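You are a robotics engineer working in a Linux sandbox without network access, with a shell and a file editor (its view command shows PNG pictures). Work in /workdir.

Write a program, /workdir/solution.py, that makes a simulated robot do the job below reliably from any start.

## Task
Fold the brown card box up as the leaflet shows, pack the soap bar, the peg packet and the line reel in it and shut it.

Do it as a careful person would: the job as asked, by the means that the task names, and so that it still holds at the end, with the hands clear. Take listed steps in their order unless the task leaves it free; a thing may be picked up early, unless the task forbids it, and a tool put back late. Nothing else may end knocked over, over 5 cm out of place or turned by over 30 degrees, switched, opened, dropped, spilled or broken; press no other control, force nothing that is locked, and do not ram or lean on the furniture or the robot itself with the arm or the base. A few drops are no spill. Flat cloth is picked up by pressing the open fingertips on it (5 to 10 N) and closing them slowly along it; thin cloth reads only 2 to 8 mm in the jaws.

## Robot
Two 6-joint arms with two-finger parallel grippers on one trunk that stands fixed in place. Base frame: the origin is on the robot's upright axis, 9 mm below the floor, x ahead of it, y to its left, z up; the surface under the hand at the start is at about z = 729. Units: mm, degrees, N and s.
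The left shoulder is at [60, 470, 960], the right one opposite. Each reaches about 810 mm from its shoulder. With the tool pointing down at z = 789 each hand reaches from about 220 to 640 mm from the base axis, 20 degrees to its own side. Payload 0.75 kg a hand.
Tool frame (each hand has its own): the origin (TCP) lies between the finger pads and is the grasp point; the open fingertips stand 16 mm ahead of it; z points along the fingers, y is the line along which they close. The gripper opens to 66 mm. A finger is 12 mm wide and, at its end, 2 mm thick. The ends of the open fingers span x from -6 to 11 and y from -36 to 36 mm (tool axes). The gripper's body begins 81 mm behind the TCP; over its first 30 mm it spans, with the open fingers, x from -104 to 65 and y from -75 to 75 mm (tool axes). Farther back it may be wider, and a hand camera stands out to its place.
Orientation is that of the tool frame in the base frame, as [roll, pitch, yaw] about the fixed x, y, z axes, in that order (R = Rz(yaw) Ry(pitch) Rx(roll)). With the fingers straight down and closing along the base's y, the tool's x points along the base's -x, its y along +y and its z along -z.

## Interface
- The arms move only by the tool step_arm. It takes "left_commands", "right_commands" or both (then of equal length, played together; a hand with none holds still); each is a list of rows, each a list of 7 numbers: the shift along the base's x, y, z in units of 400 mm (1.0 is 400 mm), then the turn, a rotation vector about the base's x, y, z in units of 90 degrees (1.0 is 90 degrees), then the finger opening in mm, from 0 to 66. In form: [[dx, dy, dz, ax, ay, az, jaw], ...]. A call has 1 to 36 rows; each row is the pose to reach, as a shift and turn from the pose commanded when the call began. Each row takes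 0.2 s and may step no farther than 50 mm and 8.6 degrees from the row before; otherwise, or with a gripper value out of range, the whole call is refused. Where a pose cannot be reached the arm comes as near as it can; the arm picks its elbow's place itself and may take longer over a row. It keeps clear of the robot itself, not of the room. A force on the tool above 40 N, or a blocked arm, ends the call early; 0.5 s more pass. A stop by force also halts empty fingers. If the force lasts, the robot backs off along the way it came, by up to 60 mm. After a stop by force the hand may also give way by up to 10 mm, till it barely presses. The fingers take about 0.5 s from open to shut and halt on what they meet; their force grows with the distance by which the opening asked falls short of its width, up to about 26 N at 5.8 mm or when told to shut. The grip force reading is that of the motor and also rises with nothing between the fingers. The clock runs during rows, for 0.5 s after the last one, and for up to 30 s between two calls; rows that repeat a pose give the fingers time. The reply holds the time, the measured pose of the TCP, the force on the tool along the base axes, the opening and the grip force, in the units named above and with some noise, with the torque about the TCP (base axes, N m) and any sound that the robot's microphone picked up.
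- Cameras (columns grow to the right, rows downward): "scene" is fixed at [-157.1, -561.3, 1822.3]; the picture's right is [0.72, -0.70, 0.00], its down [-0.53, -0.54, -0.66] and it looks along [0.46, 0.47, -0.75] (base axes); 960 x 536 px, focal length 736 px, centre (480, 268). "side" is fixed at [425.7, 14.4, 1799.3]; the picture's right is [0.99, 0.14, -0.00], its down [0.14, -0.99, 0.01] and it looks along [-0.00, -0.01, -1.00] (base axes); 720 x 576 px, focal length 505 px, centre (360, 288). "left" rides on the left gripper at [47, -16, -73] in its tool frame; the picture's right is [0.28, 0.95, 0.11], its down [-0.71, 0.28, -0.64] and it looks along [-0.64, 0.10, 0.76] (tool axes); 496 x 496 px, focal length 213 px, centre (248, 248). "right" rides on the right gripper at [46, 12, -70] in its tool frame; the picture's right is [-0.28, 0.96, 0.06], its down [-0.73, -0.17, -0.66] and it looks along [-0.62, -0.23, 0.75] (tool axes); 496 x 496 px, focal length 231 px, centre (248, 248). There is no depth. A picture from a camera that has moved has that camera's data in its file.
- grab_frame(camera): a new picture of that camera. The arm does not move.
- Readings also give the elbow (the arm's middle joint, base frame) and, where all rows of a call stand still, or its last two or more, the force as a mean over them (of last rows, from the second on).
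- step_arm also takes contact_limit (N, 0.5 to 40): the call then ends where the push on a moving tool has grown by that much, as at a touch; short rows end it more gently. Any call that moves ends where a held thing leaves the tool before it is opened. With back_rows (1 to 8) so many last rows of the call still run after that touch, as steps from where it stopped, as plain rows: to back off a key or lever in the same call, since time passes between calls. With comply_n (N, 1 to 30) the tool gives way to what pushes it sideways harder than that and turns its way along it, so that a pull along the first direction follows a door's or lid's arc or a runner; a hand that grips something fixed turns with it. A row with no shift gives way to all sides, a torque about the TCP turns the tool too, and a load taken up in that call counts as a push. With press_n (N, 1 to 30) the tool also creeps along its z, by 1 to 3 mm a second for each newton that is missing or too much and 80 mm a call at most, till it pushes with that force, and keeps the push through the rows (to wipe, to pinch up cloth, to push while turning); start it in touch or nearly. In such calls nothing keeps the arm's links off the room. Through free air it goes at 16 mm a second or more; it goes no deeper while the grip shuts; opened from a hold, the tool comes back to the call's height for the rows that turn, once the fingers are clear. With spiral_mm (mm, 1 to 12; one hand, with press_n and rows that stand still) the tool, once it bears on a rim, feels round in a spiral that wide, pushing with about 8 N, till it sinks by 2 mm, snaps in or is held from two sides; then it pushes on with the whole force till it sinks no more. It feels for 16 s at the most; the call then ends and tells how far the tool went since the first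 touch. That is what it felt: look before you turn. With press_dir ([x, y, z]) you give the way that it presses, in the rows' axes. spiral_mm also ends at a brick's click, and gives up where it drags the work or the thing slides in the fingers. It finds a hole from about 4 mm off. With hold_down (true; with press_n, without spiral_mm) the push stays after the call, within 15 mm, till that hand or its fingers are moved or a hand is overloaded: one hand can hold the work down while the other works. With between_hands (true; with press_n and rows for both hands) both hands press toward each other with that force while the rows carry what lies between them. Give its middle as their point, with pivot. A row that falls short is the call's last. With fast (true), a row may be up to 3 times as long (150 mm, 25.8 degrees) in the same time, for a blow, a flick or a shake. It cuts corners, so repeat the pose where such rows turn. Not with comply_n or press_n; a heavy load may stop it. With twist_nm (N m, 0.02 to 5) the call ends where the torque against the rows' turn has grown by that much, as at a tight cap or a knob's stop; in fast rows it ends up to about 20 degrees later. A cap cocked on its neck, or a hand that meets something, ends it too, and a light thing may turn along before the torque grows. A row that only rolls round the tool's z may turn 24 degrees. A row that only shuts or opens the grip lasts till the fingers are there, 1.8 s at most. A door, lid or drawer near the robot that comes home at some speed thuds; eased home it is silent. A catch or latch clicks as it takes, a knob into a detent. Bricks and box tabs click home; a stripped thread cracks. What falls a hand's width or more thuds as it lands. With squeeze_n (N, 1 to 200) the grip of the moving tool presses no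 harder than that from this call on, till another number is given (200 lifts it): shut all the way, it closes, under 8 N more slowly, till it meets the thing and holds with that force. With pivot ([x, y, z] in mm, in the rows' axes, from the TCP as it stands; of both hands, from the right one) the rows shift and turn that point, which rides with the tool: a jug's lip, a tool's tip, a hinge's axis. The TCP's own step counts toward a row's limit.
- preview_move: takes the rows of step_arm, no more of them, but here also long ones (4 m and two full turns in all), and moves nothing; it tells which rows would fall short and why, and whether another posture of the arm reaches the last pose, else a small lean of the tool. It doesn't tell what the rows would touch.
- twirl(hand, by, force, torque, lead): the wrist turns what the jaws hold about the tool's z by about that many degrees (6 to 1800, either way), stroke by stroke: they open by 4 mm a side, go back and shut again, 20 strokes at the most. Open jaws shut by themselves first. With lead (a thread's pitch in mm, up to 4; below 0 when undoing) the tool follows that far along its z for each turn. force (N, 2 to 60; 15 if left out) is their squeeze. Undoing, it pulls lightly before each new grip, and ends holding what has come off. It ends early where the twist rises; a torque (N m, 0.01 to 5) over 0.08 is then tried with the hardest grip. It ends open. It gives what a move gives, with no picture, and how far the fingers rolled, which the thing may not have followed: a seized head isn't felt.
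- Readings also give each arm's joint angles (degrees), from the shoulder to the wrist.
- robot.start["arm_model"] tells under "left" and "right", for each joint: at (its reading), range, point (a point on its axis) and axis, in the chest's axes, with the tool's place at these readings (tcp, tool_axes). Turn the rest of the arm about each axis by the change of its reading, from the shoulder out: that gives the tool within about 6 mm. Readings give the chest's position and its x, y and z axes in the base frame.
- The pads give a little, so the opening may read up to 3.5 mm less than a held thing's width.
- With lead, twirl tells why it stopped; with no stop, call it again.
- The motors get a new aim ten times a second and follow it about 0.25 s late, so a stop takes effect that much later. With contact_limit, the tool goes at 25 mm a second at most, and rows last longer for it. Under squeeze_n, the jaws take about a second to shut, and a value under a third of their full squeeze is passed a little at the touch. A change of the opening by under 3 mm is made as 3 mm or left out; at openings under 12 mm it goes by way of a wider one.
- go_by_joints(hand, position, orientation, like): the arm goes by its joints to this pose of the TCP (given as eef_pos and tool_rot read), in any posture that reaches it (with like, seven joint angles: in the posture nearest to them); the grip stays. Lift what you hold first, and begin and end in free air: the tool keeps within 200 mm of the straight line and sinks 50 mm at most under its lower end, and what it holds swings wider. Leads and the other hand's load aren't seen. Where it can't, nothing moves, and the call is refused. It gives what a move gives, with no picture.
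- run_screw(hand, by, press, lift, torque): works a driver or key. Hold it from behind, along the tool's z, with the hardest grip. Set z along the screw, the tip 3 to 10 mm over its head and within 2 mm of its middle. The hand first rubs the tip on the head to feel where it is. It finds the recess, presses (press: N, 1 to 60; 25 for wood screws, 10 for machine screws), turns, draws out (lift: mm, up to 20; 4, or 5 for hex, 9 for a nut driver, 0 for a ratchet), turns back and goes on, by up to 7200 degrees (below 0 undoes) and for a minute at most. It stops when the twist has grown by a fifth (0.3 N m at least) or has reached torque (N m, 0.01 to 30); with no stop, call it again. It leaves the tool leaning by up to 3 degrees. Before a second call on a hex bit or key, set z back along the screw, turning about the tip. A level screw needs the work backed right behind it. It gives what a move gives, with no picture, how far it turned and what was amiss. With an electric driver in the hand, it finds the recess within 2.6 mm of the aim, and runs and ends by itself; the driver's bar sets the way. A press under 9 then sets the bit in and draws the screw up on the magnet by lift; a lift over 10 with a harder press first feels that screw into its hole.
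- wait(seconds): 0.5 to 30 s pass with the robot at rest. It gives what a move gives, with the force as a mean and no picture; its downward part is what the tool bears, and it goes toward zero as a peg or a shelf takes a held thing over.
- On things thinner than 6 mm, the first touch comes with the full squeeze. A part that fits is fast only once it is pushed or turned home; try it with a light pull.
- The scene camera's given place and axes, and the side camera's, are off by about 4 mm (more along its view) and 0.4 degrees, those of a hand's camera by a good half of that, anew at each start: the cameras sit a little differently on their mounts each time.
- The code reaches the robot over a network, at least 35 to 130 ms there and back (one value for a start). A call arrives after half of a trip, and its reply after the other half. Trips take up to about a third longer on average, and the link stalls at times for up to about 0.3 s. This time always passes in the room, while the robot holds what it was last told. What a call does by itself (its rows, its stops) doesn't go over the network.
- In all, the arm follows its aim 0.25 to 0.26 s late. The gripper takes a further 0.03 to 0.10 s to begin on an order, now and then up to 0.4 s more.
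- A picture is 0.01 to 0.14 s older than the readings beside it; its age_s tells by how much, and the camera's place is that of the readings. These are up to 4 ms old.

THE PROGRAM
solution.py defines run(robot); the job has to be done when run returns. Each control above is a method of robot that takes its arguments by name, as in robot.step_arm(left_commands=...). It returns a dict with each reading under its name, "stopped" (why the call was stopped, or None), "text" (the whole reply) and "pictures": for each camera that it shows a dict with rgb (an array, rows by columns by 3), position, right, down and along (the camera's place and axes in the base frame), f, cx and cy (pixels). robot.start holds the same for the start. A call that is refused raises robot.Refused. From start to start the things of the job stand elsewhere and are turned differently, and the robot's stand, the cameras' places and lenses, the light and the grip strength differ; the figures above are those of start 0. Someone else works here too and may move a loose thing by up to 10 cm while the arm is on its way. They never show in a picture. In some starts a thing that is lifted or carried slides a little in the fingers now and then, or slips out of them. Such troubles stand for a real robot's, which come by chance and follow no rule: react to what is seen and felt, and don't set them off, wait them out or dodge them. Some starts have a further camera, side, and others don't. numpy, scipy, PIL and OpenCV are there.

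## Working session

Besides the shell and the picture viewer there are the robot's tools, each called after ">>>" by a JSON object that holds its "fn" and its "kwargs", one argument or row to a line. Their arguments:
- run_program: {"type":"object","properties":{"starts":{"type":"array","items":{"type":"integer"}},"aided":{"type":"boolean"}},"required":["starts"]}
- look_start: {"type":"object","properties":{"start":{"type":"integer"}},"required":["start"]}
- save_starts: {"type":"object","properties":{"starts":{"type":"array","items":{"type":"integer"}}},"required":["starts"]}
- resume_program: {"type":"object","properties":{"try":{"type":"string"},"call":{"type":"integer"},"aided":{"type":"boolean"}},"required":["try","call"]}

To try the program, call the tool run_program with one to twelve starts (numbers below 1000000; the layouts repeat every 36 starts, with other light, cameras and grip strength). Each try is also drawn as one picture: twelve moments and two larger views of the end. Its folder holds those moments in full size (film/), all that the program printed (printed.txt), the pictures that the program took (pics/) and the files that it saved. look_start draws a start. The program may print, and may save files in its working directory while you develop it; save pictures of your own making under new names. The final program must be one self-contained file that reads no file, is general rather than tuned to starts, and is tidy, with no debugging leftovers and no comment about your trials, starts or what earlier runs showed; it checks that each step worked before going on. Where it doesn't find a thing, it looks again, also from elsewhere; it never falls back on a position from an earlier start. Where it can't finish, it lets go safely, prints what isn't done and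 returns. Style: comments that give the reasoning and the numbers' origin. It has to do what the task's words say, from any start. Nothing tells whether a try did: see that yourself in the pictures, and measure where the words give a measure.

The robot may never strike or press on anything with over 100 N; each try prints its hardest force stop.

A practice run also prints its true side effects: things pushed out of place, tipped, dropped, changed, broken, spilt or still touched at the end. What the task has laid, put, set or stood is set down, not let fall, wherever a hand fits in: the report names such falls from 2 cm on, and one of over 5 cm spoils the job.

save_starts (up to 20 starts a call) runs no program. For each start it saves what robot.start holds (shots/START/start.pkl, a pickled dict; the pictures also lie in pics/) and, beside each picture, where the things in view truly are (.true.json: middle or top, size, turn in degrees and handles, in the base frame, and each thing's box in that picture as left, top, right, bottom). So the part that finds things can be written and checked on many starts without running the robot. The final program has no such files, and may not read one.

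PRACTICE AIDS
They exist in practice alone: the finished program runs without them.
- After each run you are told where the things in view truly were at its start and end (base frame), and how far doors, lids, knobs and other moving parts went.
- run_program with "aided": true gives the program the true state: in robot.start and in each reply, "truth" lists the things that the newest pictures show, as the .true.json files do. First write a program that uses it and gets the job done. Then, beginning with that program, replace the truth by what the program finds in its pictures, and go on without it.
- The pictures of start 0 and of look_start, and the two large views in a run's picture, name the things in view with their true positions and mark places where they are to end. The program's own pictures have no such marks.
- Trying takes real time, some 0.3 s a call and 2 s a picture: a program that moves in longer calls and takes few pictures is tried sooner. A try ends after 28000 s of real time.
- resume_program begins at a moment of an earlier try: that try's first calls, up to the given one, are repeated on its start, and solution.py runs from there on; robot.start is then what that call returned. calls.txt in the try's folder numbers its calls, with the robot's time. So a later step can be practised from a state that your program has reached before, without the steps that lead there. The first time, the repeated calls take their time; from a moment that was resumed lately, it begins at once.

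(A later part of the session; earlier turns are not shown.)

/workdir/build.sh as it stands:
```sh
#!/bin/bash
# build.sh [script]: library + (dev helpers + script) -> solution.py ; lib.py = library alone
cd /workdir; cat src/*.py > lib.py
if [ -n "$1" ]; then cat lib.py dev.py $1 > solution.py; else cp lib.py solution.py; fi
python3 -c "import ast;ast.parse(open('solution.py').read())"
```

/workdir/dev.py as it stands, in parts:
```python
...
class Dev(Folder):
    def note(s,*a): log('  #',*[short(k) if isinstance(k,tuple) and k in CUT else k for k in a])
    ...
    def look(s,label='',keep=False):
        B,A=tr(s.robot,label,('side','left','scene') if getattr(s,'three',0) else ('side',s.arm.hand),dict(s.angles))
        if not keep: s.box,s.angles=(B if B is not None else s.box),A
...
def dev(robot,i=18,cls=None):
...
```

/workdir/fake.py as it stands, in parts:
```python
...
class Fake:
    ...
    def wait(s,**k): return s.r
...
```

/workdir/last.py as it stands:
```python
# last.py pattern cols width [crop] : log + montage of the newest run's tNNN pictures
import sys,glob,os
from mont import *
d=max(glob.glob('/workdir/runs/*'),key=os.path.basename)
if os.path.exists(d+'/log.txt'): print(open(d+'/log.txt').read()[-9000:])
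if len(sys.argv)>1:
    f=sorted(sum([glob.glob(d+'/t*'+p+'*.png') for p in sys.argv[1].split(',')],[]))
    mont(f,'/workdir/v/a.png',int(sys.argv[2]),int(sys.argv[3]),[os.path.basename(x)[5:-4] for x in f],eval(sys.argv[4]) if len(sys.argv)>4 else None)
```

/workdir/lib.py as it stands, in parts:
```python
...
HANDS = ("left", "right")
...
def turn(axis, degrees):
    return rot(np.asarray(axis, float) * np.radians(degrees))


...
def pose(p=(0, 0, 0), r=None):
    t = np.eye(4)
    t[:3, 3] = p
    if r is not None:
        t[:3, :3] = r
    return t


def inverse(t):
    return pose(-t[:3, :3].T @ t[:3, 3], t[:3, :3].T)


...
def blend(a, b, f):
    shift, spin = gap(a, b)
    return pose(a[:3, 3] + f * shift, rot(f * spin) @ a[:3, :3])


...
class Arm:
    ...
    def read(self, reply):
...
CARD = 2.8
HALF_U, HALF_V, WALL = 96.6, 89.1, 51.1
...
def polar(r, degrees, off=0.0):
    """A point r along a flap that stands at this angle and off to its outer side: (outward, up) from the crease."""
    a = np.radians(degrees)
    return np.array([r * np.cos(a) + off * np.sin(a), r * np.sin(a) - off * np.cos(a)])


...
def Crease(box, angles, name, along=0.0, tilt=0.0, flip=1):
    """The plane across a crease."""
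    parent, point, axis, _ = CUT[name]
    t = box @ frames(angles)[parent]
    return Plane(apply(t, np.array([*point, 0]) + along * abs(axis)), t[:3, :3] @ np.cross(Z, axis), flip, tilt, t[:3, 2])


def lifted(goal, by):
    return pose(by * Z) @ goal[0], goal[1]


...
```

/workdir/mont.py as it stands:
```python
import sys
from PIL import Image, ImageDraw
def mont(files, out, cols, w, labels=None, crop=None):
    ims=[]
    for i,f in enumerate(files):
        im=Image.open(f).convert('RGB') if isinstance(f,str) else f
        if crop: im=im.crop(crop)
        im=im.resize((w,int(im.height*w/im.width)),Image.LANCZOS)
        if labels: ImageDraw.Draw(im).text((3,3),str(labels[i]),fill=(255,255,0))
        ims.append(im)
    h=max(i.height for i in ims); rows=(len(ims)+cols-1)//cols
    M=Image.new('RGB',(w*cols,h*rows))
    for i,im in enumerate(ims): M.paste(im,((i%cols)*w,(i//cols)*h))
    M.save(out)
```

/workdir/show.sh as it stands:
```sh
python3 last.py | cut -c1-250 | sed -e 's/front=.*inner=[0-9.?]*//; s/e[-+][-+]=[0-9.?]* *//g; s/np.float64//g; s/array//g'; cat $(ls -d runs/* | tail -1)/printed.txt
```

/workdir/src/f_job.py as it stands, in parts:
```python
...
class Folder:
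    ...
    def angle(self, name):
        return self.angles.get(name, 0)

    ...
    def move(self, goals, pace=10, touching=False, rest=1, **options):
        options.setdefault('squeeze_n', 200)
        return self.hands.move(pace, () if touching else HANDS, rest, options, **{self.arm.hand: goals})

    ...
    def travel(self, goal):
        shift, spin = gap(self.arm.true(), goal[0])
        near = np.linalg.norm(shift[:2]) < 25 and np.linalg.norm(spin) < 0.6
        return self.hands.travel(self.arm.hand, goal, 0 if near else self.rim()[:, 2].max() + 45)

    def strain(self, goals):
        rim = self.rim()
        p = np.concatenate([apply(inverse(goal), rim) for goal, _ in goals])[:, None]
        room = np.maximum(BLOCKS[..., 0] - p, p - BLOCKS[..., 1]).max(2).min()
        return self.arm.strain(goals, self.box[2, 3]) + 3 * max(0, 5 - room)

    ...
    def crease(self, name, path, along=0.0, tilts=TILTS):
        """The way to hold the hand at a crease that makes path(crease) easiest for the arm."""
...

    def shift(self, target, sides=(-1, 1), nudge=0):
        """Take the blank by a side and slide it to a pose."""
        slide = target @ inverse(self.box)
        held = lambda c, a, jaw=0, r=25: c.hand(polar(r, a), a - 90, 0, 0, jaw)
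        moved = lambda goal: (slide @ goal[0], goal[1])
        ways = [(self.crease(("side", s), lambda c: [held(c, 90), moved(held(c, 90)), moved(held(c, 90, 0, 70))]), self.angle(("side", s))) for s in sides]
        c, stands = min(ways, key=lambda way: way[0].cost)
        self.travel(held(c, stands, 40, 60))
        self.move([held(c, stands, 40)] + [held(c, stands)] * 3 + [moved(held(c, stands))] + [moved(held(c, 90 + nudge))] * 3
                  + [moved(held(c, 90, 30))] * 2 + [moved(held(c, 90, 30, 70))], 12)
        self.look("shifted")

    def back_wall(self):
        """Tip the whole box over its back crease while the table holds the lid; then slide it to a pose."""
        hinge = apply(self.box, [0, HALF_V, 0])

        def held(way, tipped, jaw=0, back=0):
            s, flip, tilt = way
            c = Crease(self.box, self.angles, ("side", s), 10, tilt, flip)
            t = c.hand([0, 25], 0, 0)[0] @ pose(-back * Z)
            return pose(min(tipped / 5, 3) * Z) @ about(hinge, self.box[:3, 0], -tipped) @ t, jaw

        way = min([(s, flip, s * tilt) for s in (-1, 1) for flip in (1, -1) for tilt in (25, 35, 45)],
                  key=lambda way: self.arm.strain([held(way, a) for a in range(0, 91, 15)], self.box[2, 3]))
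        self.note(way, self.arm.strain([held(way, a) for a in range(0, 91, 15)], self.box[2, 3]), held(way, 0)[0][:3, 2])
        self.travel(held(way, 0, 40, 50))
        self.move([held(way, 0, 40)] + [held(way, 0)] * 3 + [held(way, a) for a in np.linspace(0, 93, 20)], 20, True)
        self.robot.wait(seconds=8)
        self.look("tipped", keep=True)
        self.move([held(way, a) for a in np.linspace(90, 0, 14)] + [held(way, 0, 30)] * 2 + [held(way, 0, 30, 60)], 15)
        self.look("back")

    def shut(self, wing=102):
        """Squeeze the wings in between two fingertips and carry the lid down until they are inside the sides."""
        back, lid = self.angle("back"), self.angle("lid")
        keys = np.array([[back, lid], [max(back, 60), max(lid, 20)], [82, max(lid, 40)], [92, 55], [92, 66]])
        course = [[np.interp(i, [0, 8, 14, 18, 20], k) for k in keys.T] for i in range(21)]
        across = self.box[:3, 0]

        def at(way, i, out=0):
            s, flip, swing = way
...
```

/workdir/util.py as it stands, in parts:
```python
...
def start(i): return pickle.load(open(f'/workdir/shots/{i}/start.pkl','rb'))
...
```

>>> {"fn": "resume_program", "kwargs": {
  "try": "090_start18",
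  "call": 669,
  "aided": true
}}

```text
start 18: the program ran to its end; ended at 1261 s after 23 calls; force stops 0; side effects: gift box left dust is still touched; gift box right dust is still touched; picture: runs/091_start18/film.png
truly, at the start (base frame, mm): brown card box middle [392.0, 46.0, 720.0], turned -4.0 degrees; soap bar middle [319.0, -212.0, 734.0], turned 91.0 degrees; brown card box inside top [392.0, 48.0, 721.0], turned -4.0 degrees; peg packet middle [422.0, -238.0, 734.0], turned -42.0 degrees; line reel middle [489.0, -291.0, 734.0], turned 123.0 degrees; small white tray middle [406.0, -248.0, 725.0], turned -103.0 degrees; brown card box inner wall middle [381.0, -126.0, 720.0], turned to -0.0 degrees (shut 90.0, open 0.0); brown card box left side middle [270.0, 54.0, 720.0], turned to 0.0 degrees (shut 90.0, open 0.0); brown card box wall top middle [382.0, -97.0, 720.0], turned to -0.0 degrees (shut 90.0, open 0.0); brown card box back wall middle [399.0, 161.0, 720.0], turned to -0.0 degrees (shut 90.0, open 0.0); brown card box left back ear middle [278.0, 168.0, 720.0], turned to 0.0 degrees (shut 90.0, open 0.0); brown card box front wall middle [384.0, -69.0, 720.0], turned to -0.0 degrees (shut 90.0, open 0.0); brown card box left front ear middle [263.0, -61.0, 720.0], turned to -0.0 degrees (shut 90.0, open 0.0); brown card box right side middle [514.0, 38.0, 720.0], turned to 0.0 degrees (shut 90.0, open 0.0); brown card box right front ear middle [506.0, -77.0, 720.0], turned to -0.0 degrees (shut 90.0, open 0.0); brown card box right back ear middle [521.0, 152.0, 720.0], turned to 0.0 degrees (shut 90.0, open 0.0)
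truly, at the end (base frame, mm): brown card box middle [497.0, 185.0, 720.0], turned 91.0 degrees; soap bar middle [454.0, 146.0, 733.0], turned -176.0 degrees; brown card box inside top [495.0, 185.0, 721.0], turned 91.0 degrees; peg packet middle [507.0, 227.0, 733.0], turned 1.0 degrees; line reel middle [525.0, 144.0, 733.0], turned -148.0 degrees; brown card box right lid wing middle [396.0, 287.0, 858.0], turned to 50.1 degrees (shut 90.0, open 0.0); brown card box left lid wing middle [401.0, 77.0, 858.0], turned to 47.6 degrees (shut 90.0, open 0.0); brown card box lid flap middle [394.0, 182.0, 934.0], turned to 103.3 degrees (shut 90.0, open 0.0); brown card box lid middle [384.0, 182.0, 853.0], turned to 6.3 degrees (shut 90.0, open 0.0); brown card box right back ear middle [409.0, 251.0, 745.0], turned to 88.7 degrees (shut 90.0, open 0.0); brown card box left back ear middle [413.0, 115.0, 745.0], turned to 88.9 degrees (shut 90.0, open 0.0); brown card box back wall middle [402.0, 182.0, 745.0], turned to 75.8 degrees (shut 90.0, open 0.0); brown card box right side middle [495.0, 281.0, 745.0], turned to 89.8 degrees (shut 90.0, open 0.0); brown card box left side middle [499.0, 88.0, 745.0], turned to 90.4 degrees (shut 90.0, open 0.0); brown card box wall top middle [583.0, 187.0, 771.0], turned to 94.8 degrees (shut 90.0, open 0.0); brown card box inner wall middle [579.0, 187.0, 745.0], turned to 84.3 degrees (shut 90.0, open 0.0)
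truly, parts that move: brown card box inner wall turns from 90 (shut) to 0 (open) degrees: -0 at the start, -0 to 84.3 on the way, 84.3 at the end; brown card box left side turns from 90 (shut) to 0 (open) degrees: 0 at the start, 0 to 90.4 on the way, 90.4 at the end; brown card box wall top turns from 90 (shut) to 0 (open) degrees: -0 at the start, -0 to 94.8 on the way, 94.8 at the end; brown card box back wall turns from 90 (shut) to 0 (open) degrees: -0 at the start, -0 to 75.8 on the way, 75.8 at the end; brown card box left back ear turns from 90 (shut) to 0 (open) degrees: 0 at the start, 0 to 88.9 on the way, 88.9 at the end; brown card box front wall turns from 90 (shut) to 0 (open) degrees: -0 at the start, -0 to 89.5 on the way, 89.5 at the end; brown card box left front ear turns from 90 (shut) to 0 (open) degrees: -0 at the start, -0 to -0 on the way, -0 at the end; brown card box right side turns from 90 (shut) to 0 (open) degrees: 0 at the start, 0 to 89.8 on the way, 89.8 at the end
```

```bash
cd /workdir; sh show.sh
```

```text
resumed 1240_94_56_161 [1240.    94.1   56.4  160.7]
669 begin [465.9 180.  719.6] yaw 88.9 tilt 0  back=34.4 flap=103.3? s-=90.4 w-=46.1? s+=89.8 w+=42.7 
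675 (34.4, 0, 84) [468.4 180.  719.7] yaw 89.3 tilt 0  back=33.7 flap=103.3 s-=90.4 w-=76.3 s+=89.8 w+=70.1 
      [102.3 119.9  20. ] [-99.3 116.3  19.2]
678 (34.4, 0, 84) [467.9 179.7 719.6] yaw 89.0 tilt 0  back=34.7 flap=103.3 s-=90.4 w-=80.2 s+=89.8 w+=74.1 
      [100.  119.9  17.9] [-97.8 116.   19.4]
681 (39.4, 0, 84) [466.8 179.4 720.1] yaw 88.9 tilt 0  back=40.2 flap=103.3 s-=90.4 w-=79.5 s+=89.8 w+=72.0 
      [100.  119.7  16.9] [-98.4 115.3  17.5]
684 (46.4, 1, 84) [466.9 179.4 719.8] yaw 88.9 tilt 0  back=47.6 flap=103.3 s-=90.4 w-=78.9 s+=89.8 w+=73.0 
      [ 99.8 119.   16. ] [-98.1 115.1  17.1]
687 (60, 3, 84) [468.  179.  721.1] yaw 89.4 tilt 0  back=61.4 lid=2.6 flap=103.3 s-=90.4 w-=79.0 s+=89.8 w+=71.2 
      [101.3 116.1  13.9] [-96.5 118.3  15.1]
690 (78, 6, 84) [497.1 184.7 719.7] yaw 91.4 tilt 0  back=75.8 lid=6.3 flap=103.3 s-=90.4 w-=47.6 s+=89.8 w+=50.1 
      [ 99.2 119.9  -1.4] [-95.7 134.1  -4.2]
FAILED slipped
```

```bash
cd /workdir
python3 - <<'E'
s=open('src/f_job.py').read()
a=s.index("    def shut(self")
s=s[:a]+'''    def raise_lid(self):
        """Bend the back wall up and the lid over so that both stay half way; the right hand stops the box from sliding."""
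        self.arm = self.hands.right
        stop = lambda c, away=0: c.hand([3 + away, 30 + away], -45, 0)
        front = self.crease("front", lambda c: [stop(c)])
        self.travel(stop(front, 15))
        self.move(stop(front))
        self.arm = self.hands.left
        begin = self.angle("back")

        def at(c, back, lid=0, along=150, away=0):
            if back + lid < 68:
                return c.hand(polar(220, back, CARD / 2) - polar(18, 68, -2) + [away, 0], -45, 0)
            return c.hand(polar(WALL, back) + polar(along, back + lid, CARD / 2 + 2) + [away, 0], -45, 0)

        course = [(a,) for a in np.linspace(begin - 8, 80, 8)] + [(90, 5, 130), (92, 20, 100), (92, 38, 80), (92, 54, 70)]
        c = self.crease("back", lambda c: [at(c, begin - 10, away=40)] + [at(c, *k) for k in course[7::2]])
        self.travel(at(c, begin - 10, away=40))
        self.move([at(c, *k) for k in course], 15, True)
        self.robot.wait(seconds=8)
        self.look("over", keep=True)
        self.move([at(c, *k) for k in course[:6:-1]] + [at(c, 68, 0, 175, 20)], 20)
        self.arm = self.hands.right
        self.move(stop(front, 100), 30)
        self.arm = self.hands.left
        self.look("raised")

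    def shut(self):
        """Cage each corner of the lid: one fingertip pushes the lid while the other finger hooks the wing in."""
        back, lid = self.angle("back"), self.angle("lid")
        # back wall, lid, the pushing tip's place (outward, toward the inside) and the lean
        near = [(back, lid, -18, -40, -160), (back + 4, lid + 4, -18, -1.4, -160)]
        hook = [(back + 5, lid + 5, -18, -1.4, -132), (back + 6, lid + 6, -57, -1.4, -132)]
        carry = [(b, l, -57, -1.4, -132) for b, l in np.linspace([back + 6, lid + 6], [90, 60], 9)[1:]]
        home = [(90, 61, -25, -1.4, -135), (90, 68, -20, -1.4, -165), (90, 80, -20, -1.4, -165), (90, 91, -20, -1.4, -165)]

        def at(way, back, lid, out, up, lean):
            s, flip, first, last = way
            tilt = s * np.interp(back + lid, [80, 180], [first, last])
            return Crease(self.box, {"back": back, "lid": lid}, ("wing", s), 36, tilt, flip).hand([out, up], lean, 66, 1)

        ways = {}
        for hand, s in (("left", 1), ("right", -1)):
            self.arm = self.hands.arms[hand]
            cost = lambda way: self.arm.strain([at(way, *k) for k in near[:1] + hook + carry[1::3] + home[1::2]], self.box[2, 3]) + (abs(way[2]) + abs(way[3])) / 20
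            ways[hand] = min([(s, flip, first, last) for flip in (1, -1) for first in (-40, -20, 20, 40) for last in (-40, -20, 0, 20, 40)], key=cost)
            self.note(hand, cost(ways[hand]), ways[hand])
            self.travel(at(ways[hand], *near[0]))
        for part in (near[1:], hook[:1], hook[1:], carry[:3], carry[3:6], carry[6:], home[:2], home[2:]):
            self.hands.move(12, (), **{h: [at(ways[h], *k) for k in part] for h in HANDS})
            self.look("carried", keep=True)
        self.robot.wait(seconds=10)
        self.hands.move(12, **{h: lifted(at(ways[h], *home[-1]), 60) for h in HANDS})
        self.look("free")
        self.robot.wait(seconds=20)
        self.look("free")
'''
open('src/f_job.py','w').write(s)
E
cat > x/h10.py <<'E'
def main(robot):
    J=dev(robot); J.look('begin')
    if J.fake:
        J.box=pose([320,150,720]); J.angles={('side',1):90,('side',-1):90,'front':90,'top':90,'inner':90,'back':30,'lid':0,'flap':103,('wing',1):55,('wing',-1):55,**{('ear',s,e):85 for s in (1,-1) for e in (1,-1)}}; J.look=lambda *a,**k:0
        J.raise_lid(); J.box=pose([410,185,720],turn(Z,90)); J.angles.update(back=50,lid=30); J.shut(); return
    J.three=1
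    if J.angle('lid')<5: J.raise_lid()
    if J.box[0,0]>.5: J.shift(pose([410,185,J.box[2,3]],turn(Z,90)))
    J.shut()
E
./build.sh x/h10.py; python3 fake.py 18 | tail -3; cat /tmp/fk/log.txt | head -8 | cut -c1-200
```

```text
18 ok 12 44
0 begin [391.9  46.  720. ] yaw -3.8 tilt 0 
  # crease front 2.4 (-10, -1)
  # crease back 0.4 (0, -1)
  # left 125.24613577586202 (1, -1, -40, 40)
  # right 113.85 (-1, 1, -40, 0)
FAILED the left arm does not reach [305. 292. 889.] [  22.  -14.  168. -172.   28.  170.]
```

```bash
cd /workdir; cat > an10.py <<'E'
from lib import *
import pickle,sys
np.set_printoptions(precision=1,suppress=True,linewidth=200)
S=pickle.load(open('shots/18/start.pkl','rb'))
box=pose([float(sys.argv[1]),float(sys.argv[2]),720],turn(Z,float(sys.argv[3])))
for hand,s in (('left',1),('right',-1)):
    A=Arm(S,hand); print(A.limits)
    for k in [(50,30,-18,-40,-160),(56,36,-57,-1,-132),(90,60,-57,-1,-132),(90,91,-20,-1,-165)]:
        for flip in (1,-1):
            out=[]
            for t in (-60,-40,-20,0,20,40,60):
                g=Crease(box,{'back':k[0],'lid':k[1]},('wing',s),36,s*t,flip).hand(k[2:4],k[4],66,1)
                out.append(round(A.strain([g],720)))
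            print(hand,k,flip,out)
E
python3 an10.py 410 185 90; python3 an10.py 460 185 90
```

```text
[[-172. -101.    5. -172. -102. -172.]
 [ 172.   67.  175.  172.  123.  172.]]
left (50, 30, -18, -40, -160) 1 [0, 141, 376, 414, 563, 578, 388]
left (50, 30, -18, -40, -160) -1 [0, 4, 246, 342, 568, 561, 531]
left (56, 36, -57, -1, -132) 1 [9, 12, 85, 2, 182, 332, 368]
left (56, 36, -57, -1, -132) -1 [8, 14, 112, 112, 126, 142, 248]
left (90, 60, -57, -1, -132) 1 [0, 0, 0, 112, 112, 82, 264]
left (90, 60, -57, -1, -132) -1 [0, 0, 0, 0, 0, 0, 116]
left (90, 91, -20, -1, -165) 1 [112, 112, 112, 112, 131, 15, 107]
left (90, 91, -20, -1, -165) -1 [245, 2, 0, 0, 18, 9, 112]
[[-172. -101.    5. -172. -102. -172.]
 [ 172.   67.  175.  172.  123.  172.]]
right (50, 30, -18, -40, -160) 1 [0, 0, 134, 233, 568, 561, 531]
right (50, 30, -18, -40, -160) -1 [0, 137, 372, 416, 563, 578, 388]
right (56, 36, -57, -1, -132) 1 [0, 7, 1, 0, 20, 142, 248]
right (56, 36, -57, -1, -132) -1 [0, 7, 84, 0, 75, 332, 368]
right (90, 60, -57, -1, -132) 1 [112, 112, 7, 20, 122, 112, 116]
right (90, 60, -57, -1, -132) -1 [112, 112, 112, 133, 9, 91, 374]
right (90, 91, -20, -1, -165) 1 [245, 112, 112, 112, 11, 6, 11]
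right (90, 91, -20, -1, -165) -1 [112, 112, 112, 112, 10, 7, 219]
[[-172. -101.    5. -172. -102. -172.]
 [ 172.   67.  175.  172.  123.  172.]]
left (50, 30, -18, -40, -160) 1 [4, 140, 345, 234, 325, 416, 388]
left (50, 30, -18, -40, -160) -1 [4, 2, 201, 303, 331, 355, 432]
left (56, 36, -57, -1, -132) 1 [6, 10, 0, 0, 182, 332, 368]
left (56, 36, -57, -1, -132) -1 [5, 11, 10, 112, 112, 112, 248]
left (90, 60, -57, -1, -132) 1 [2, 0, 0, 112, 112, 82, 271]
left (90, 60, -57, -1, -132) -1 [4, 0, 0, 0, 0, 0, 13]
left (90, 91, -20, -1, -165) 1 [112, 12, 112, 112, 125, 23, 107]
left (90, 91, -20, -1, -165) -1 [244, 112, 0, 0, 12, 15, 112]
[[-172. -101.    5. -172. -102. -172.]
 [ 172.   67.  175.  172.  123.  172.]]
right (50, 30, -18, -40, -160) 1 [0, 0, 89, 193, 331, 355, 432]
right (50, 30, -18, -40, -160) -1 [0, 137, 341, 231, 325, 416, 388]
right (56, 36, -57, -1, -132) 1 [0, 8, 6, 3, 8, 112, 248]
right (56, 36, -57, -1, -132) -1 [0, 9, 5, 0, 77, 332, 368]
right (90, 60, -57, -1, -132) 1 [112, 112, 112, 18, 21, 112, 116]
right (90, 60, -57, -1, -132) -1 [112, 112, 112, 126, 20, 194, 374]
right (90, 91, -20, -1, -165) 1 [245, 112, 112, 112, 112, 112, 112]
right (90, 91, -20, -1, -165) -1 [112, 112, 112, 112, 112, 112, 219]
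```

```bash
cd /workdir; python3 an10.py 360 190 65 | grep -v "^ *\["; python3 an10.py 370 100 80 | grep -v "^ *\["
```

```text
left (50, 30, -18, -40, -160) 1 [16, 249, 453, 351, 394, 416, 388]
left (50, 30, -18, -40, -160) -1 [15, 112, 224, 303, 408, 426, 474]
left (56, 36, -57, -1, -132) 1 [0, 0, 0, 0, 72, 332, 368]
left (56, 36, -57, -1, -132) -1 [0, 0, 2, 112, 112, 112, 248]
left (90, 60, -57, -1, -132) 1 [0, 0, 0, 0, 0, 82, 374]
left (90, 60, -57, -1, -132) -1 [0, 0, 0, 0, 0, 0, 4]
left (90, 91, -20, -1, -165) 1 [112, 11, 8, 2, 8, 120, 109]
left (90, 91, -20, -1, -165) -1 [245, 7, 0, 0, 7, 8, 0]
right (50, 30, -18, -40, -160) 1 [112, 104, 240, 398, 568, 747, 769]
right (50, 30, -18, -40, -160) -1 [112, 249, 496, 711, 662, 719, 738]
right (56, 36, -57, -1, -132) 1 [112, 2, 3, 139, 369, 423, 447]
right (56, 36, -57, -1, -132) -1 [112, 2, 212, 410, 404, 402, 418]
right (90, 60, -57, -1, -132) 1 [112, 0, 16, 6, 4, 168, 169]
right (90, 60, -57, -1, -132) -1 [112, 0, 16, 76, 110, 194, 374]
right (90, 91, -20, -1, -165) 1 [245, 112, 7, 2, 4, 112, 203]
right (90, 91, -20, -1, -165) -1 [112, 112, 6, 2, 4, 258, 252]
left (50, 30, -18, -40, -160) 1 [0, 137, 389, 474, 600, 585, 421]
left (50, 30, -18, -40, -160) -1 [0, 0, 246, 398, 568, 561, 531]
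left (56, 36, -57, -1, -132) 1 [8, 14, 111, 39, 182, 332, 368]
left (56, 36, -57, -1, -132) -1 [7, 15, 0, 6, 173, 185, 248]
left (90, 60, -57, -1, -132) 1 [0, 0, 0, 112, 112, 82, 263]
left (90, 60, -57, -1, -132) -1 [0, 0, 0, 0, 0, 0, 15]
left (90, 91, -20, -1, -165) 1 [112, 12, 112, 112, 28, 11, 107]
left (90, 91, -20, -1, -165) -1 [245, 7, 0, 0, 15, 124, 112]
right (50, 30, -18, -40, -160) 1 [0, 0, 134, 287, 468, 629, 655]
right (50, 30, -18, -40, -160) -1 [0, 137, 389, 601, 600, 601, 620]
right (56, 36, -57, -1, -132) 1 [0, 0, 0, 91, 251, 247, 316]
right (56, 36, -57, -1, -132) -1 [0, 0, 201, 304, 283, 376, 368]
right (90, 60, -57, -1, -132) 1 [112, 0, 9, 17, 112, 112, 116]
right (90, 60, -57, -1, -132) -1 [11, 112, 122, 16, 0, 82, 374]
right (90, 91, -20, -1, -165) 1 [245, 112, 1, 0, 0, 0, 0]
right (90, 91, -20, -1, -165) -1 [112, 112, 0, 0, 0, 0, 107]
```

```bash
cd /workdir; sed -i 's/for first in (-40, -20, 20, 40) for last in (-40, -20, 0, 20, 40)/for first in (-60, -45) for last in (-20, 0, 20, 40)/' src/f_job.py; sed -i 's/\[410,185,/[400,100,/; s/turn(Z,90)/turn(Z,85)/' x/h10.py; ./build.sh x/h10.py; python3 fake.py 18 | tail -3; cat /tmp/fk/log.txt | head -8 | cut -c1-200
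```

```text
18 ok 20 60
0 begin [391.9  46.  720. ] yaw -3.8 tilt 0 
  # crease front 2.4 (-10, -1)
  # crease back 0.4 (0, -1)
  # left 19.75363755446557 (1, -1, -60, -20)
  # right 10.235040174879 (-1, 1, -60, 0)
```

>>> {"fn": "resume_program", "kwargs": {
  "try": "088_start18",
  "call": 664,
  "aided": true
}}

```text
start 18: the program ran to its end; ended at 1273 s after 22 calls; force stops 0; side effects: none; picture: runs/092_start18/film.png
truly, at the start (base frame, mm): brown card box middle [392.0, 46.0, 720.0], turned -4.0 degrees; soap bar middle [319.0, -212.0, 734.0], turned 91.0 degrees; brown card box inside top [392.0, 48.0, 721.0], turned -4.0 degrees; peg packet middle [422.0, -238.0, 734.0], turned -42.0 degrees; line reel middle [489.0, -291.0, 734.0], turned 123.0 degrees; small white tray middle [406.0, -248.0, 725.0], turned -103.0 degrees; brown card box inner wall middle [381.0, -126.0, 720.0], turned to -0.0 degrees (shut 90.0, open 0.0); brown card box left side middle [270.0, 54.0, 720.0], turned to 0.0 degrees (shut 90.0, open 0.0); brown card box wall top middle [382.0, -97.0, 720.0], turned to -0.0 degrees (shut 90.0, open 0.0); brown card box back wall middle [399.0, 161.0, 720.0], turned to -0.0 degrees (shut 90.0, open 0.0); brown card box left back ear middle [278.0, 168.0, 720.0], turned to 0.0 degrees (shut 90.0, open 0.0); brown card box front wall middle [384.0, -69.0, 720.0], turned to -0.0 degrees (shut 90.0, open 0.0); brown card box left front ear middle [263.0, -61.0, 720.0], turned to -0.0 degrees (shut 90.0, open 0.0); brown card box right side middle [514.0, 38.0, 720.0], turned to 0.0 degrees (shut 90.0, open 0.0); brown card box right front ear middle [506.0, -77.0, 720.0], turned to -0.0 degrees (shut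 90.0, open 0.0); brown card box right back ear middle [521.0, 152.0, 720.0], turned to 0.0 degrees (shut 90.0, open 0.0)
truly, at the end (base frame, mm): brown card box middle [321.0, 9.0, 720.0], turned 0.0 degrees; soap bar middle [280.0, 52.0, 733.0], turned 90.0 degrees; brown card box inside top [321.0, 11.0, 721.0], turned 0.0 degrees; peg packet middle [362.0, -3.0, 733.0], turned -90.0 degrees; line reel middle [280.0, -26.0, 733.0], turned 123.0 degrees; brown card box right lid wing middle [429.0, 146.0, 844.0], turned to 37.5 degrees (shut 90.0, open 0.0); brown card box lid middle [322.0, 157.0, 837.0], turned to 28.1 degrees (shut 90.0, open 0.0); brown card box lid flap middle [322.0, 159.0, 919.0], turned to 103.3 degrees (shut 90.0, open 0.0); brown card box wall top middle [321.0, -77.0, 771.0], turned to 94.8 degrees (shut 90.0, open 0.0); brown card box front wall middle [321.0, -80.0, 745.0], turned to 89.5 degrees (shut 90.0, open 0.0); brown card box inner wall middle [321.0, -73.0, 745.0], turned to 84.3 degrees (shut 90.0, open 0.0); brown card box right back ear middle [389.0, 96.0, 745.0], turned to 86.6 degrees (shut 90.0, open 0.0); small white tray middle [402.0, -248.0, 725.0], turned -102.0 degrees; brown card box back wall middle [321.0, 116.0, 738.0], turned to 45.8 degrees (shut 90.0, open 0.0); brown card box left lid wing middle [214.0, 146.0, 844.0], turned to 38.4 degrees (shut 90.0, open 0.0); brown card box right side middle [418.0, 9.0, 745.0], turned to 89.8 degrees (shut 90.0, open 0.0)
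truly, parts that move: brown card box inner wall turns from 90 (shut) to 0 (open) degrees: -0 at the start, -0 to 84.3 on the way, 84.3 at the end; brown card box left side turns from 90 (shut) to 0 (open) degrees: 0 at the start, 0 to 90.5 on the way, 90.5 at the end; brown card box wall top turns from 90 (shut) to 0 (open) degrees: -0 at the start, -0 to 94.8 on the way, 94.8 at the end; brown card box back wall turns from 90 (shut) to 0 (open) degrees: -0 at the start, -0 to 90.5 on the way, 45.8 at the end; brown card box left back ear turns from 90 (shut) to 0 (open) degrees: 0 at the start, 0 to 90.1 on the way, 87.3 at the end; brown card box front wall turns from 90 (shut) to 0 (open) degrees: -0 at the start, -0 to 89.5 on the way, 89.5 at the end; brown card box left front ear turns from 90 (shut) to 0 (open) degrees: -0 at the start, -0 to -0 on the way, -0 at the end; brown card box right side turns from 90 (shut) to 0 (open) degrees: 0 at the start, 0 to 89.8 on the way, 89.8 at the end
MOVE 1266.4 None ["left hand out of reach, approached as far as the arm can: row 7 (row 7: the arm would meet the robot's body; short by 9.0 mm and 5.0 degrees)"]
```

```bash
cd /workdir; sh show.sh; python3 last.py scene 6 320 "(200,50,650,500)" >/dev/null && echo made
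```

```text
resumed 1224_66_66_190 [1223.7   66.    66.2  189.7]
664 begin [319.1  11.6 719.8] yaw -0.0 tilt 0  back=29.7 lid=-1.7 flap=103.3 s-=90.4 w-=46.1 s+=89.7? w+=42.7 
  # crease front 0.5 (0, -1)
  # crease back 1.3 (0, 1)
672 over [319.1   9.3 719.5] yaw -0.4 tilt 0  back=90.5 lid=53.3 flap=103.3 s-=90.4? w-=38.6 s+=89.8 w+=37.6 
677 raised [319.3   9.2 719.8] yaw -0.3 tilt 0  back=46.1 lid=28.2 flap=103.3 s-=90.4? w-=38.4 s+=89.7? w+=37.5 
  # crease s- 56.5 (0, -1)
  # crease s+ 64.4 (-10, 1)
682 shifted [321.2   9.  719.6] yaw -0.1 tilt 0  back=45.8 lid=28.1 flap=103.3? s-=90.5 w-=38.4 s+=89.8 w+=37.5? 
  # left 109.31937474843343 (1, -1, -60, -20)
  # right 208.7828225301691 (-1, -1, -60, -20)
FAILED the right arm does not reach [211. 211. 869.]

MOVE 1266.4 None ["left hand out of reach, approached as far as the arm can: row 7 (row 7: the arm would meet the robot's body; short by 9.0 mm and 5.0 degrees)"]
made
```

```bash
cd /workdir
python3 - <<'E'
s=open('src/f_job.py').read()
a=s.index("    def shift(self"); b=s.index("    def back_wall")
s=s[:a]+'''    def shift(self, target, walls=(("side", -1), ("side", 1)), nudge=0):
        """Take the blank by a wall and slide it to a pose."""
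        def held(c, a, f=0, jaw=0, r=25):
            t, jaw = c.hand(polar(r, a), a - 90, 0, 0, jaw)
            return blend(self.box, target, f) @ inverse(self.box) @ t, jaw

        def cost(way):
            c = Crease(self.box, self.angles, *way)
            return max(self.strain([held(c, 90)]), self.arm.strain([held(c, 90, f) for f in (0, 0.5, 1)] + [held(c, 90, 1, r=70)], self.box[2, 3])) + abs(way[1]) / 20 + abs(way[2]) / 10

        way = min([(wall, along, tilt, flip) for wall in walls for along in (0, -45) for tilt in (0, -20, 20) for flip in (1, -1)], key=cost)
        self.note(way, cost(way))
        c, stands = Crease(self.box, self.angles, *way), self.angle(way[0])
        self.travel(held(c, stands, 0, 40, 60))
        self.move([held(c, stands, 0, 40)] + [held(c, stands, f) for f in (0, 0, 0, 0.25, 0.5, 0.75, 1)] + [held(c, 90 + nudge, 1)] * 3
                  + [held(c, 90, 1, 30)] * 2 + [held(c, 90, 1, 30, 70)], 12)
        self.look("shifted")

'''+s[b:]
open('src/f_job.py','w').write(s)
E
./build.sh x/h10.py
```

```text
(no output)
```

>>> {"fn": "resume_program", "kwargs": {
  "try": "092_start18",
  "call": 677,
  "aided": true
}}

```text
start 18: the program ran to its end; ended at 1343 s after 52 calls; force stops 0; side effects: gift box lid is still touched; picture: runs/093_start18/film.png
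truly, at the start (base frame, mm): brown card box middle [392.0, 46.0, 720.0], turned -4.0 degrees; soap bar middle [319.0, -212.0, 734.0], turned 91.0 degrees; brown card box inside top [392.0, 48.0, 721.0], turned -4.0 degrees; peg packet middle [422.0, -238.0, 734.0], turned -42.0 degrees; line reel middle [489.0, -291.0, 734.0], turned 123.0 degrees; small white tray middle [406.0, -248.0, 725.0], turned -103.0 degrees; brown card box inner wall middle [381.0, -126.0, 720.0], turned to -0.0 degrees (shut 90.0, open 0.0); brown card box left side middle [270.0, 54.0, 720.0], turned to 0.0 degrees (shut 90.0, open 0.0); brown card box wall top middle [382.0, -97.0, 720.0], turned to -0.0 degrees (shut 90.0, open 0.0); brown card box back wall middle [399.0, 161.0, 720.0], turned to -0.0 degrees (shut 90.0, open 0.0); brown card box left back ear middle [278.0, 168.0, 720.0], turned to 0.0 degrees (shut 90.0, open 0.0); brown card box front wall middle [384.0, -69.0, 720.0], turned to -0.0 degrees (shut 90.0, open 0.0); brown card box left front ear middle [263.0, -61.0, 720.0], turned to -0.0 degrees (shut 90.0, open 0.0); brown card box right side middle [514.0, 38.0, 720.0], turned to 0.0 degrees (shut 90.0, open 0.0); brown card box right front ear middle [506.0, -77.0, 720.0], turned to -0.0 degrees (shut 90.0, open 0.0); brown card box right back ear middle [521.0, 152.0, 720.0], turned to 0.0 degrees (shut 90.0, open 0.0)
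truly, at the end (base frame, mm): brown card box middle [472.0, 110.0, 720.0], turned 101.0 degrees; peg packet middle [476.0, 152.0, 733.0], turned 12.0 degrees; line reel middle [521.0, 75.0, 733.0], turned -136.0 degrees; brown card box left lid wing middle [456.0, -7.0, 812.0], turned to -4.8 degrees (shut 90.0, open 0.0); brown card box right lid wing middle [412.0, 212.0, 812.0], turned to -4.6 degrees (shut 90.0, open 0.0); brown card box right side middle [453.0, 205.0, 745.0], turned to 89.6 degrees (shut 90.0, open 0.0); brown card box left back ear middle [401.0, 26.0, 746.0], turned to 87.8 degrees (shut 90.0, open 0.0); brown card box lid flap middle [509.0, 117.0, 833.0], turned to 103.3 degrees (shut 90.0, open 0.0); brown card box lid middle [432.0, 102.0, 809.0], turned to 85.5 degrees (shut 90.0, open 0.0); brown card box left side middle [491.0, 15.0, 745.0], turned to 89.6 degrees (shut 90.0, open 0.0); brown card box wall top middle [557.0, 127.0, 771.0], turned to 93.4 degrees (shut 90.0, open 0.0); brown card box back wall middle [373.0, 90.0, 743.0], turned to 62.8 degrees (shut 90.0, open 0.0); brown card box inner wall middle [553.0, 126.0, 745.0], turned to 85.7 degrees (shut 90.0, open 0.0); brown card box front wall middle [560.0, 127.0, 745.0], turned to 89.5 degrees (shut 90.0, open 0.0); small white tray middle [402.0, -248.0, 725.0], turned -102.0 degrees; card box leaflet middle [756.0, -100.0, 851.0], turned -94.0 degrees
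truly, parts that move: brown card box inner wall turns from 90 (shut) to 0 (open) degrees: -0 at the start, -0 to 85.7 on the way, 85.7 at the end; brown card box left side turns from 90 (shut) to 0 (open) degrees: 0 at the start, 0 to 90.4 on the way, 89.6 at the end; brown card box wall top turns from 90 (shut) to 0 (open) degrees: -0 at the start, -0 to 94.8 on the way, 93.4 at the end; brown card box back wall turns from 90 (shut) to 0 (open) degrees: -0 at the start, -0 to 90.5 on the way, 62.8 at the end; brown card box left back ear turns from 90 (shut) to 0 (open) degrees: 0 at the start, 0 to 104.8 on the way, 87.8 at the end; brown card box front wall turns from 90 (shut) to 0 (open) degrees: -0 at the start, -0 to 89.5 on the way, 89.5 at the end; brown card box left front ear turns from 90 (shut) to 0 (open) degrees: -0 at the start, -0 to -0 on the way, -0 at the end; brown card box right side turns from 90 (shut) to 0 (open) degrees: 0 at the start, 0 to 91.6 on the way, 89.6 at the end
```

```bash
cd /workdir; sh show.sh; python3 last.py scene 6 320 "(200,50,650,500)" >/dev/null && echo made
```

```text
resumed 1258_65_44_188 [1257.6   64.7   44.3  187.6]
677 begin [319.3   9.2 719.8] yaw -0.3 tilt 0  back=46.1 lid=28.2 flap=103.3 s-=90.4? w-=38.4 s+=89.7? w+=37.5 
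  # (('side', 1), 0, -20, 1) 7.158069049777556
683 shifted [402.4  97.1 719.6] yaw 83.4 tilt 0  back=46.0 lid=28.1 flap=103.3? s-=90.4 w-=38.4? s+=89.8 w+=37.5 
  # left 24.42890583694217 (1, -1, -60, -20)
  # right 11.701435607386532 (-1, 1, -60, 0)
689 carried [402.4  97.1 719.5] yaw 83.3 tilt 0  back=53.5 lid=28.6 flap=103.3 s-=90.4 w-=38.4 s+=89.8 w+=37.5 
693 carried [402.4  97.1 719.7] yaw 83.3 tilt 0  back=54.6 lid=29.2 flap=103.3 s-=90.4 w-=38.4 s+=89.8 w+=37.5 
697 carried [438.9 109.5 719.6] yaw 87.3 tilt 0  back=42.4 lid=31.8 flap=103.3 s-=90.4 w-=40.0 s+=89.8 w+=63.8 
701 carried [447.8 113.2 719.6] yaw 91.4 tilt 0  back=39.6 lid=60.0 flap=103.3 s-=90.4 w-=11.5 s+=89.8 w+=70.1 
705 carried [447.1 109.  723.6] yaw 94.4 tilt 2  back=37.5 lid=89.2 flap=103.3 s-=90.4 w-=-12.6 s+=89.8 w+=68.9 
709 carried [456.2  99.6 721. ] yaw 96.5 tilt 1  back=39.1 lid=99.6 flap=103.3 s-=90.4 w-=-18.3 s+=91.6 w+=67.1 
713 carried [471.6 114.1 719.8] yaw 100.9 tilt 0  back=50.7 lid=99.0 flap=103.3 s-=90.3 w-=-3.3 s+=91.5 w+=-14.8 
717 carried [471.8 110.3 719.7] yaw 101.4 tilt 0  back=52.2 lid=110.5 flap=103.3 s-=90.1 w-=-20.6 s+=91.3 w+=-29.3 
722 free [472.2 109.9 719.8] yaw 101.3 tilt 0  back=62.8 lid=85.6 flap=103.3 s-=89.5 w-=-4.8 s+=89.5 w+=-4.6 
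726 free [472.2 109.9 719.8] yaw 101.3 tilt 0  back=62.8 lid=85.5 flap=103.3 s-=89.6 w-=-4.8 s+=89.6 w+=-4.6 

made
```

```bash
cd /workdir; cat > pk.py <<'E'
from mont import *
import glob,sys,os
d=max(glob.glob('/workdir/runs/*'),key=os.path.basename)
f=sorted(glob.glob(d+'/t0*'))
pick=lambda c:[[x for x in f if c in x and sys.argv[1] in x][i] for i in eval(sys.argv[2])]
ims=[Image.open(x).crop((220,100,620,500)) for x in pick('_side_')]+[Image.open(x).crop((200,100,600,500)) for x in pick('_scene_')]+[Image.open(x) for x in pick('_left_')]
mont(ims,'v/a.png',len(ims)//3,int(sys.argv[3]))
E
python3 pk.py carried 0,1,2 440
```

```text
(no output)
```

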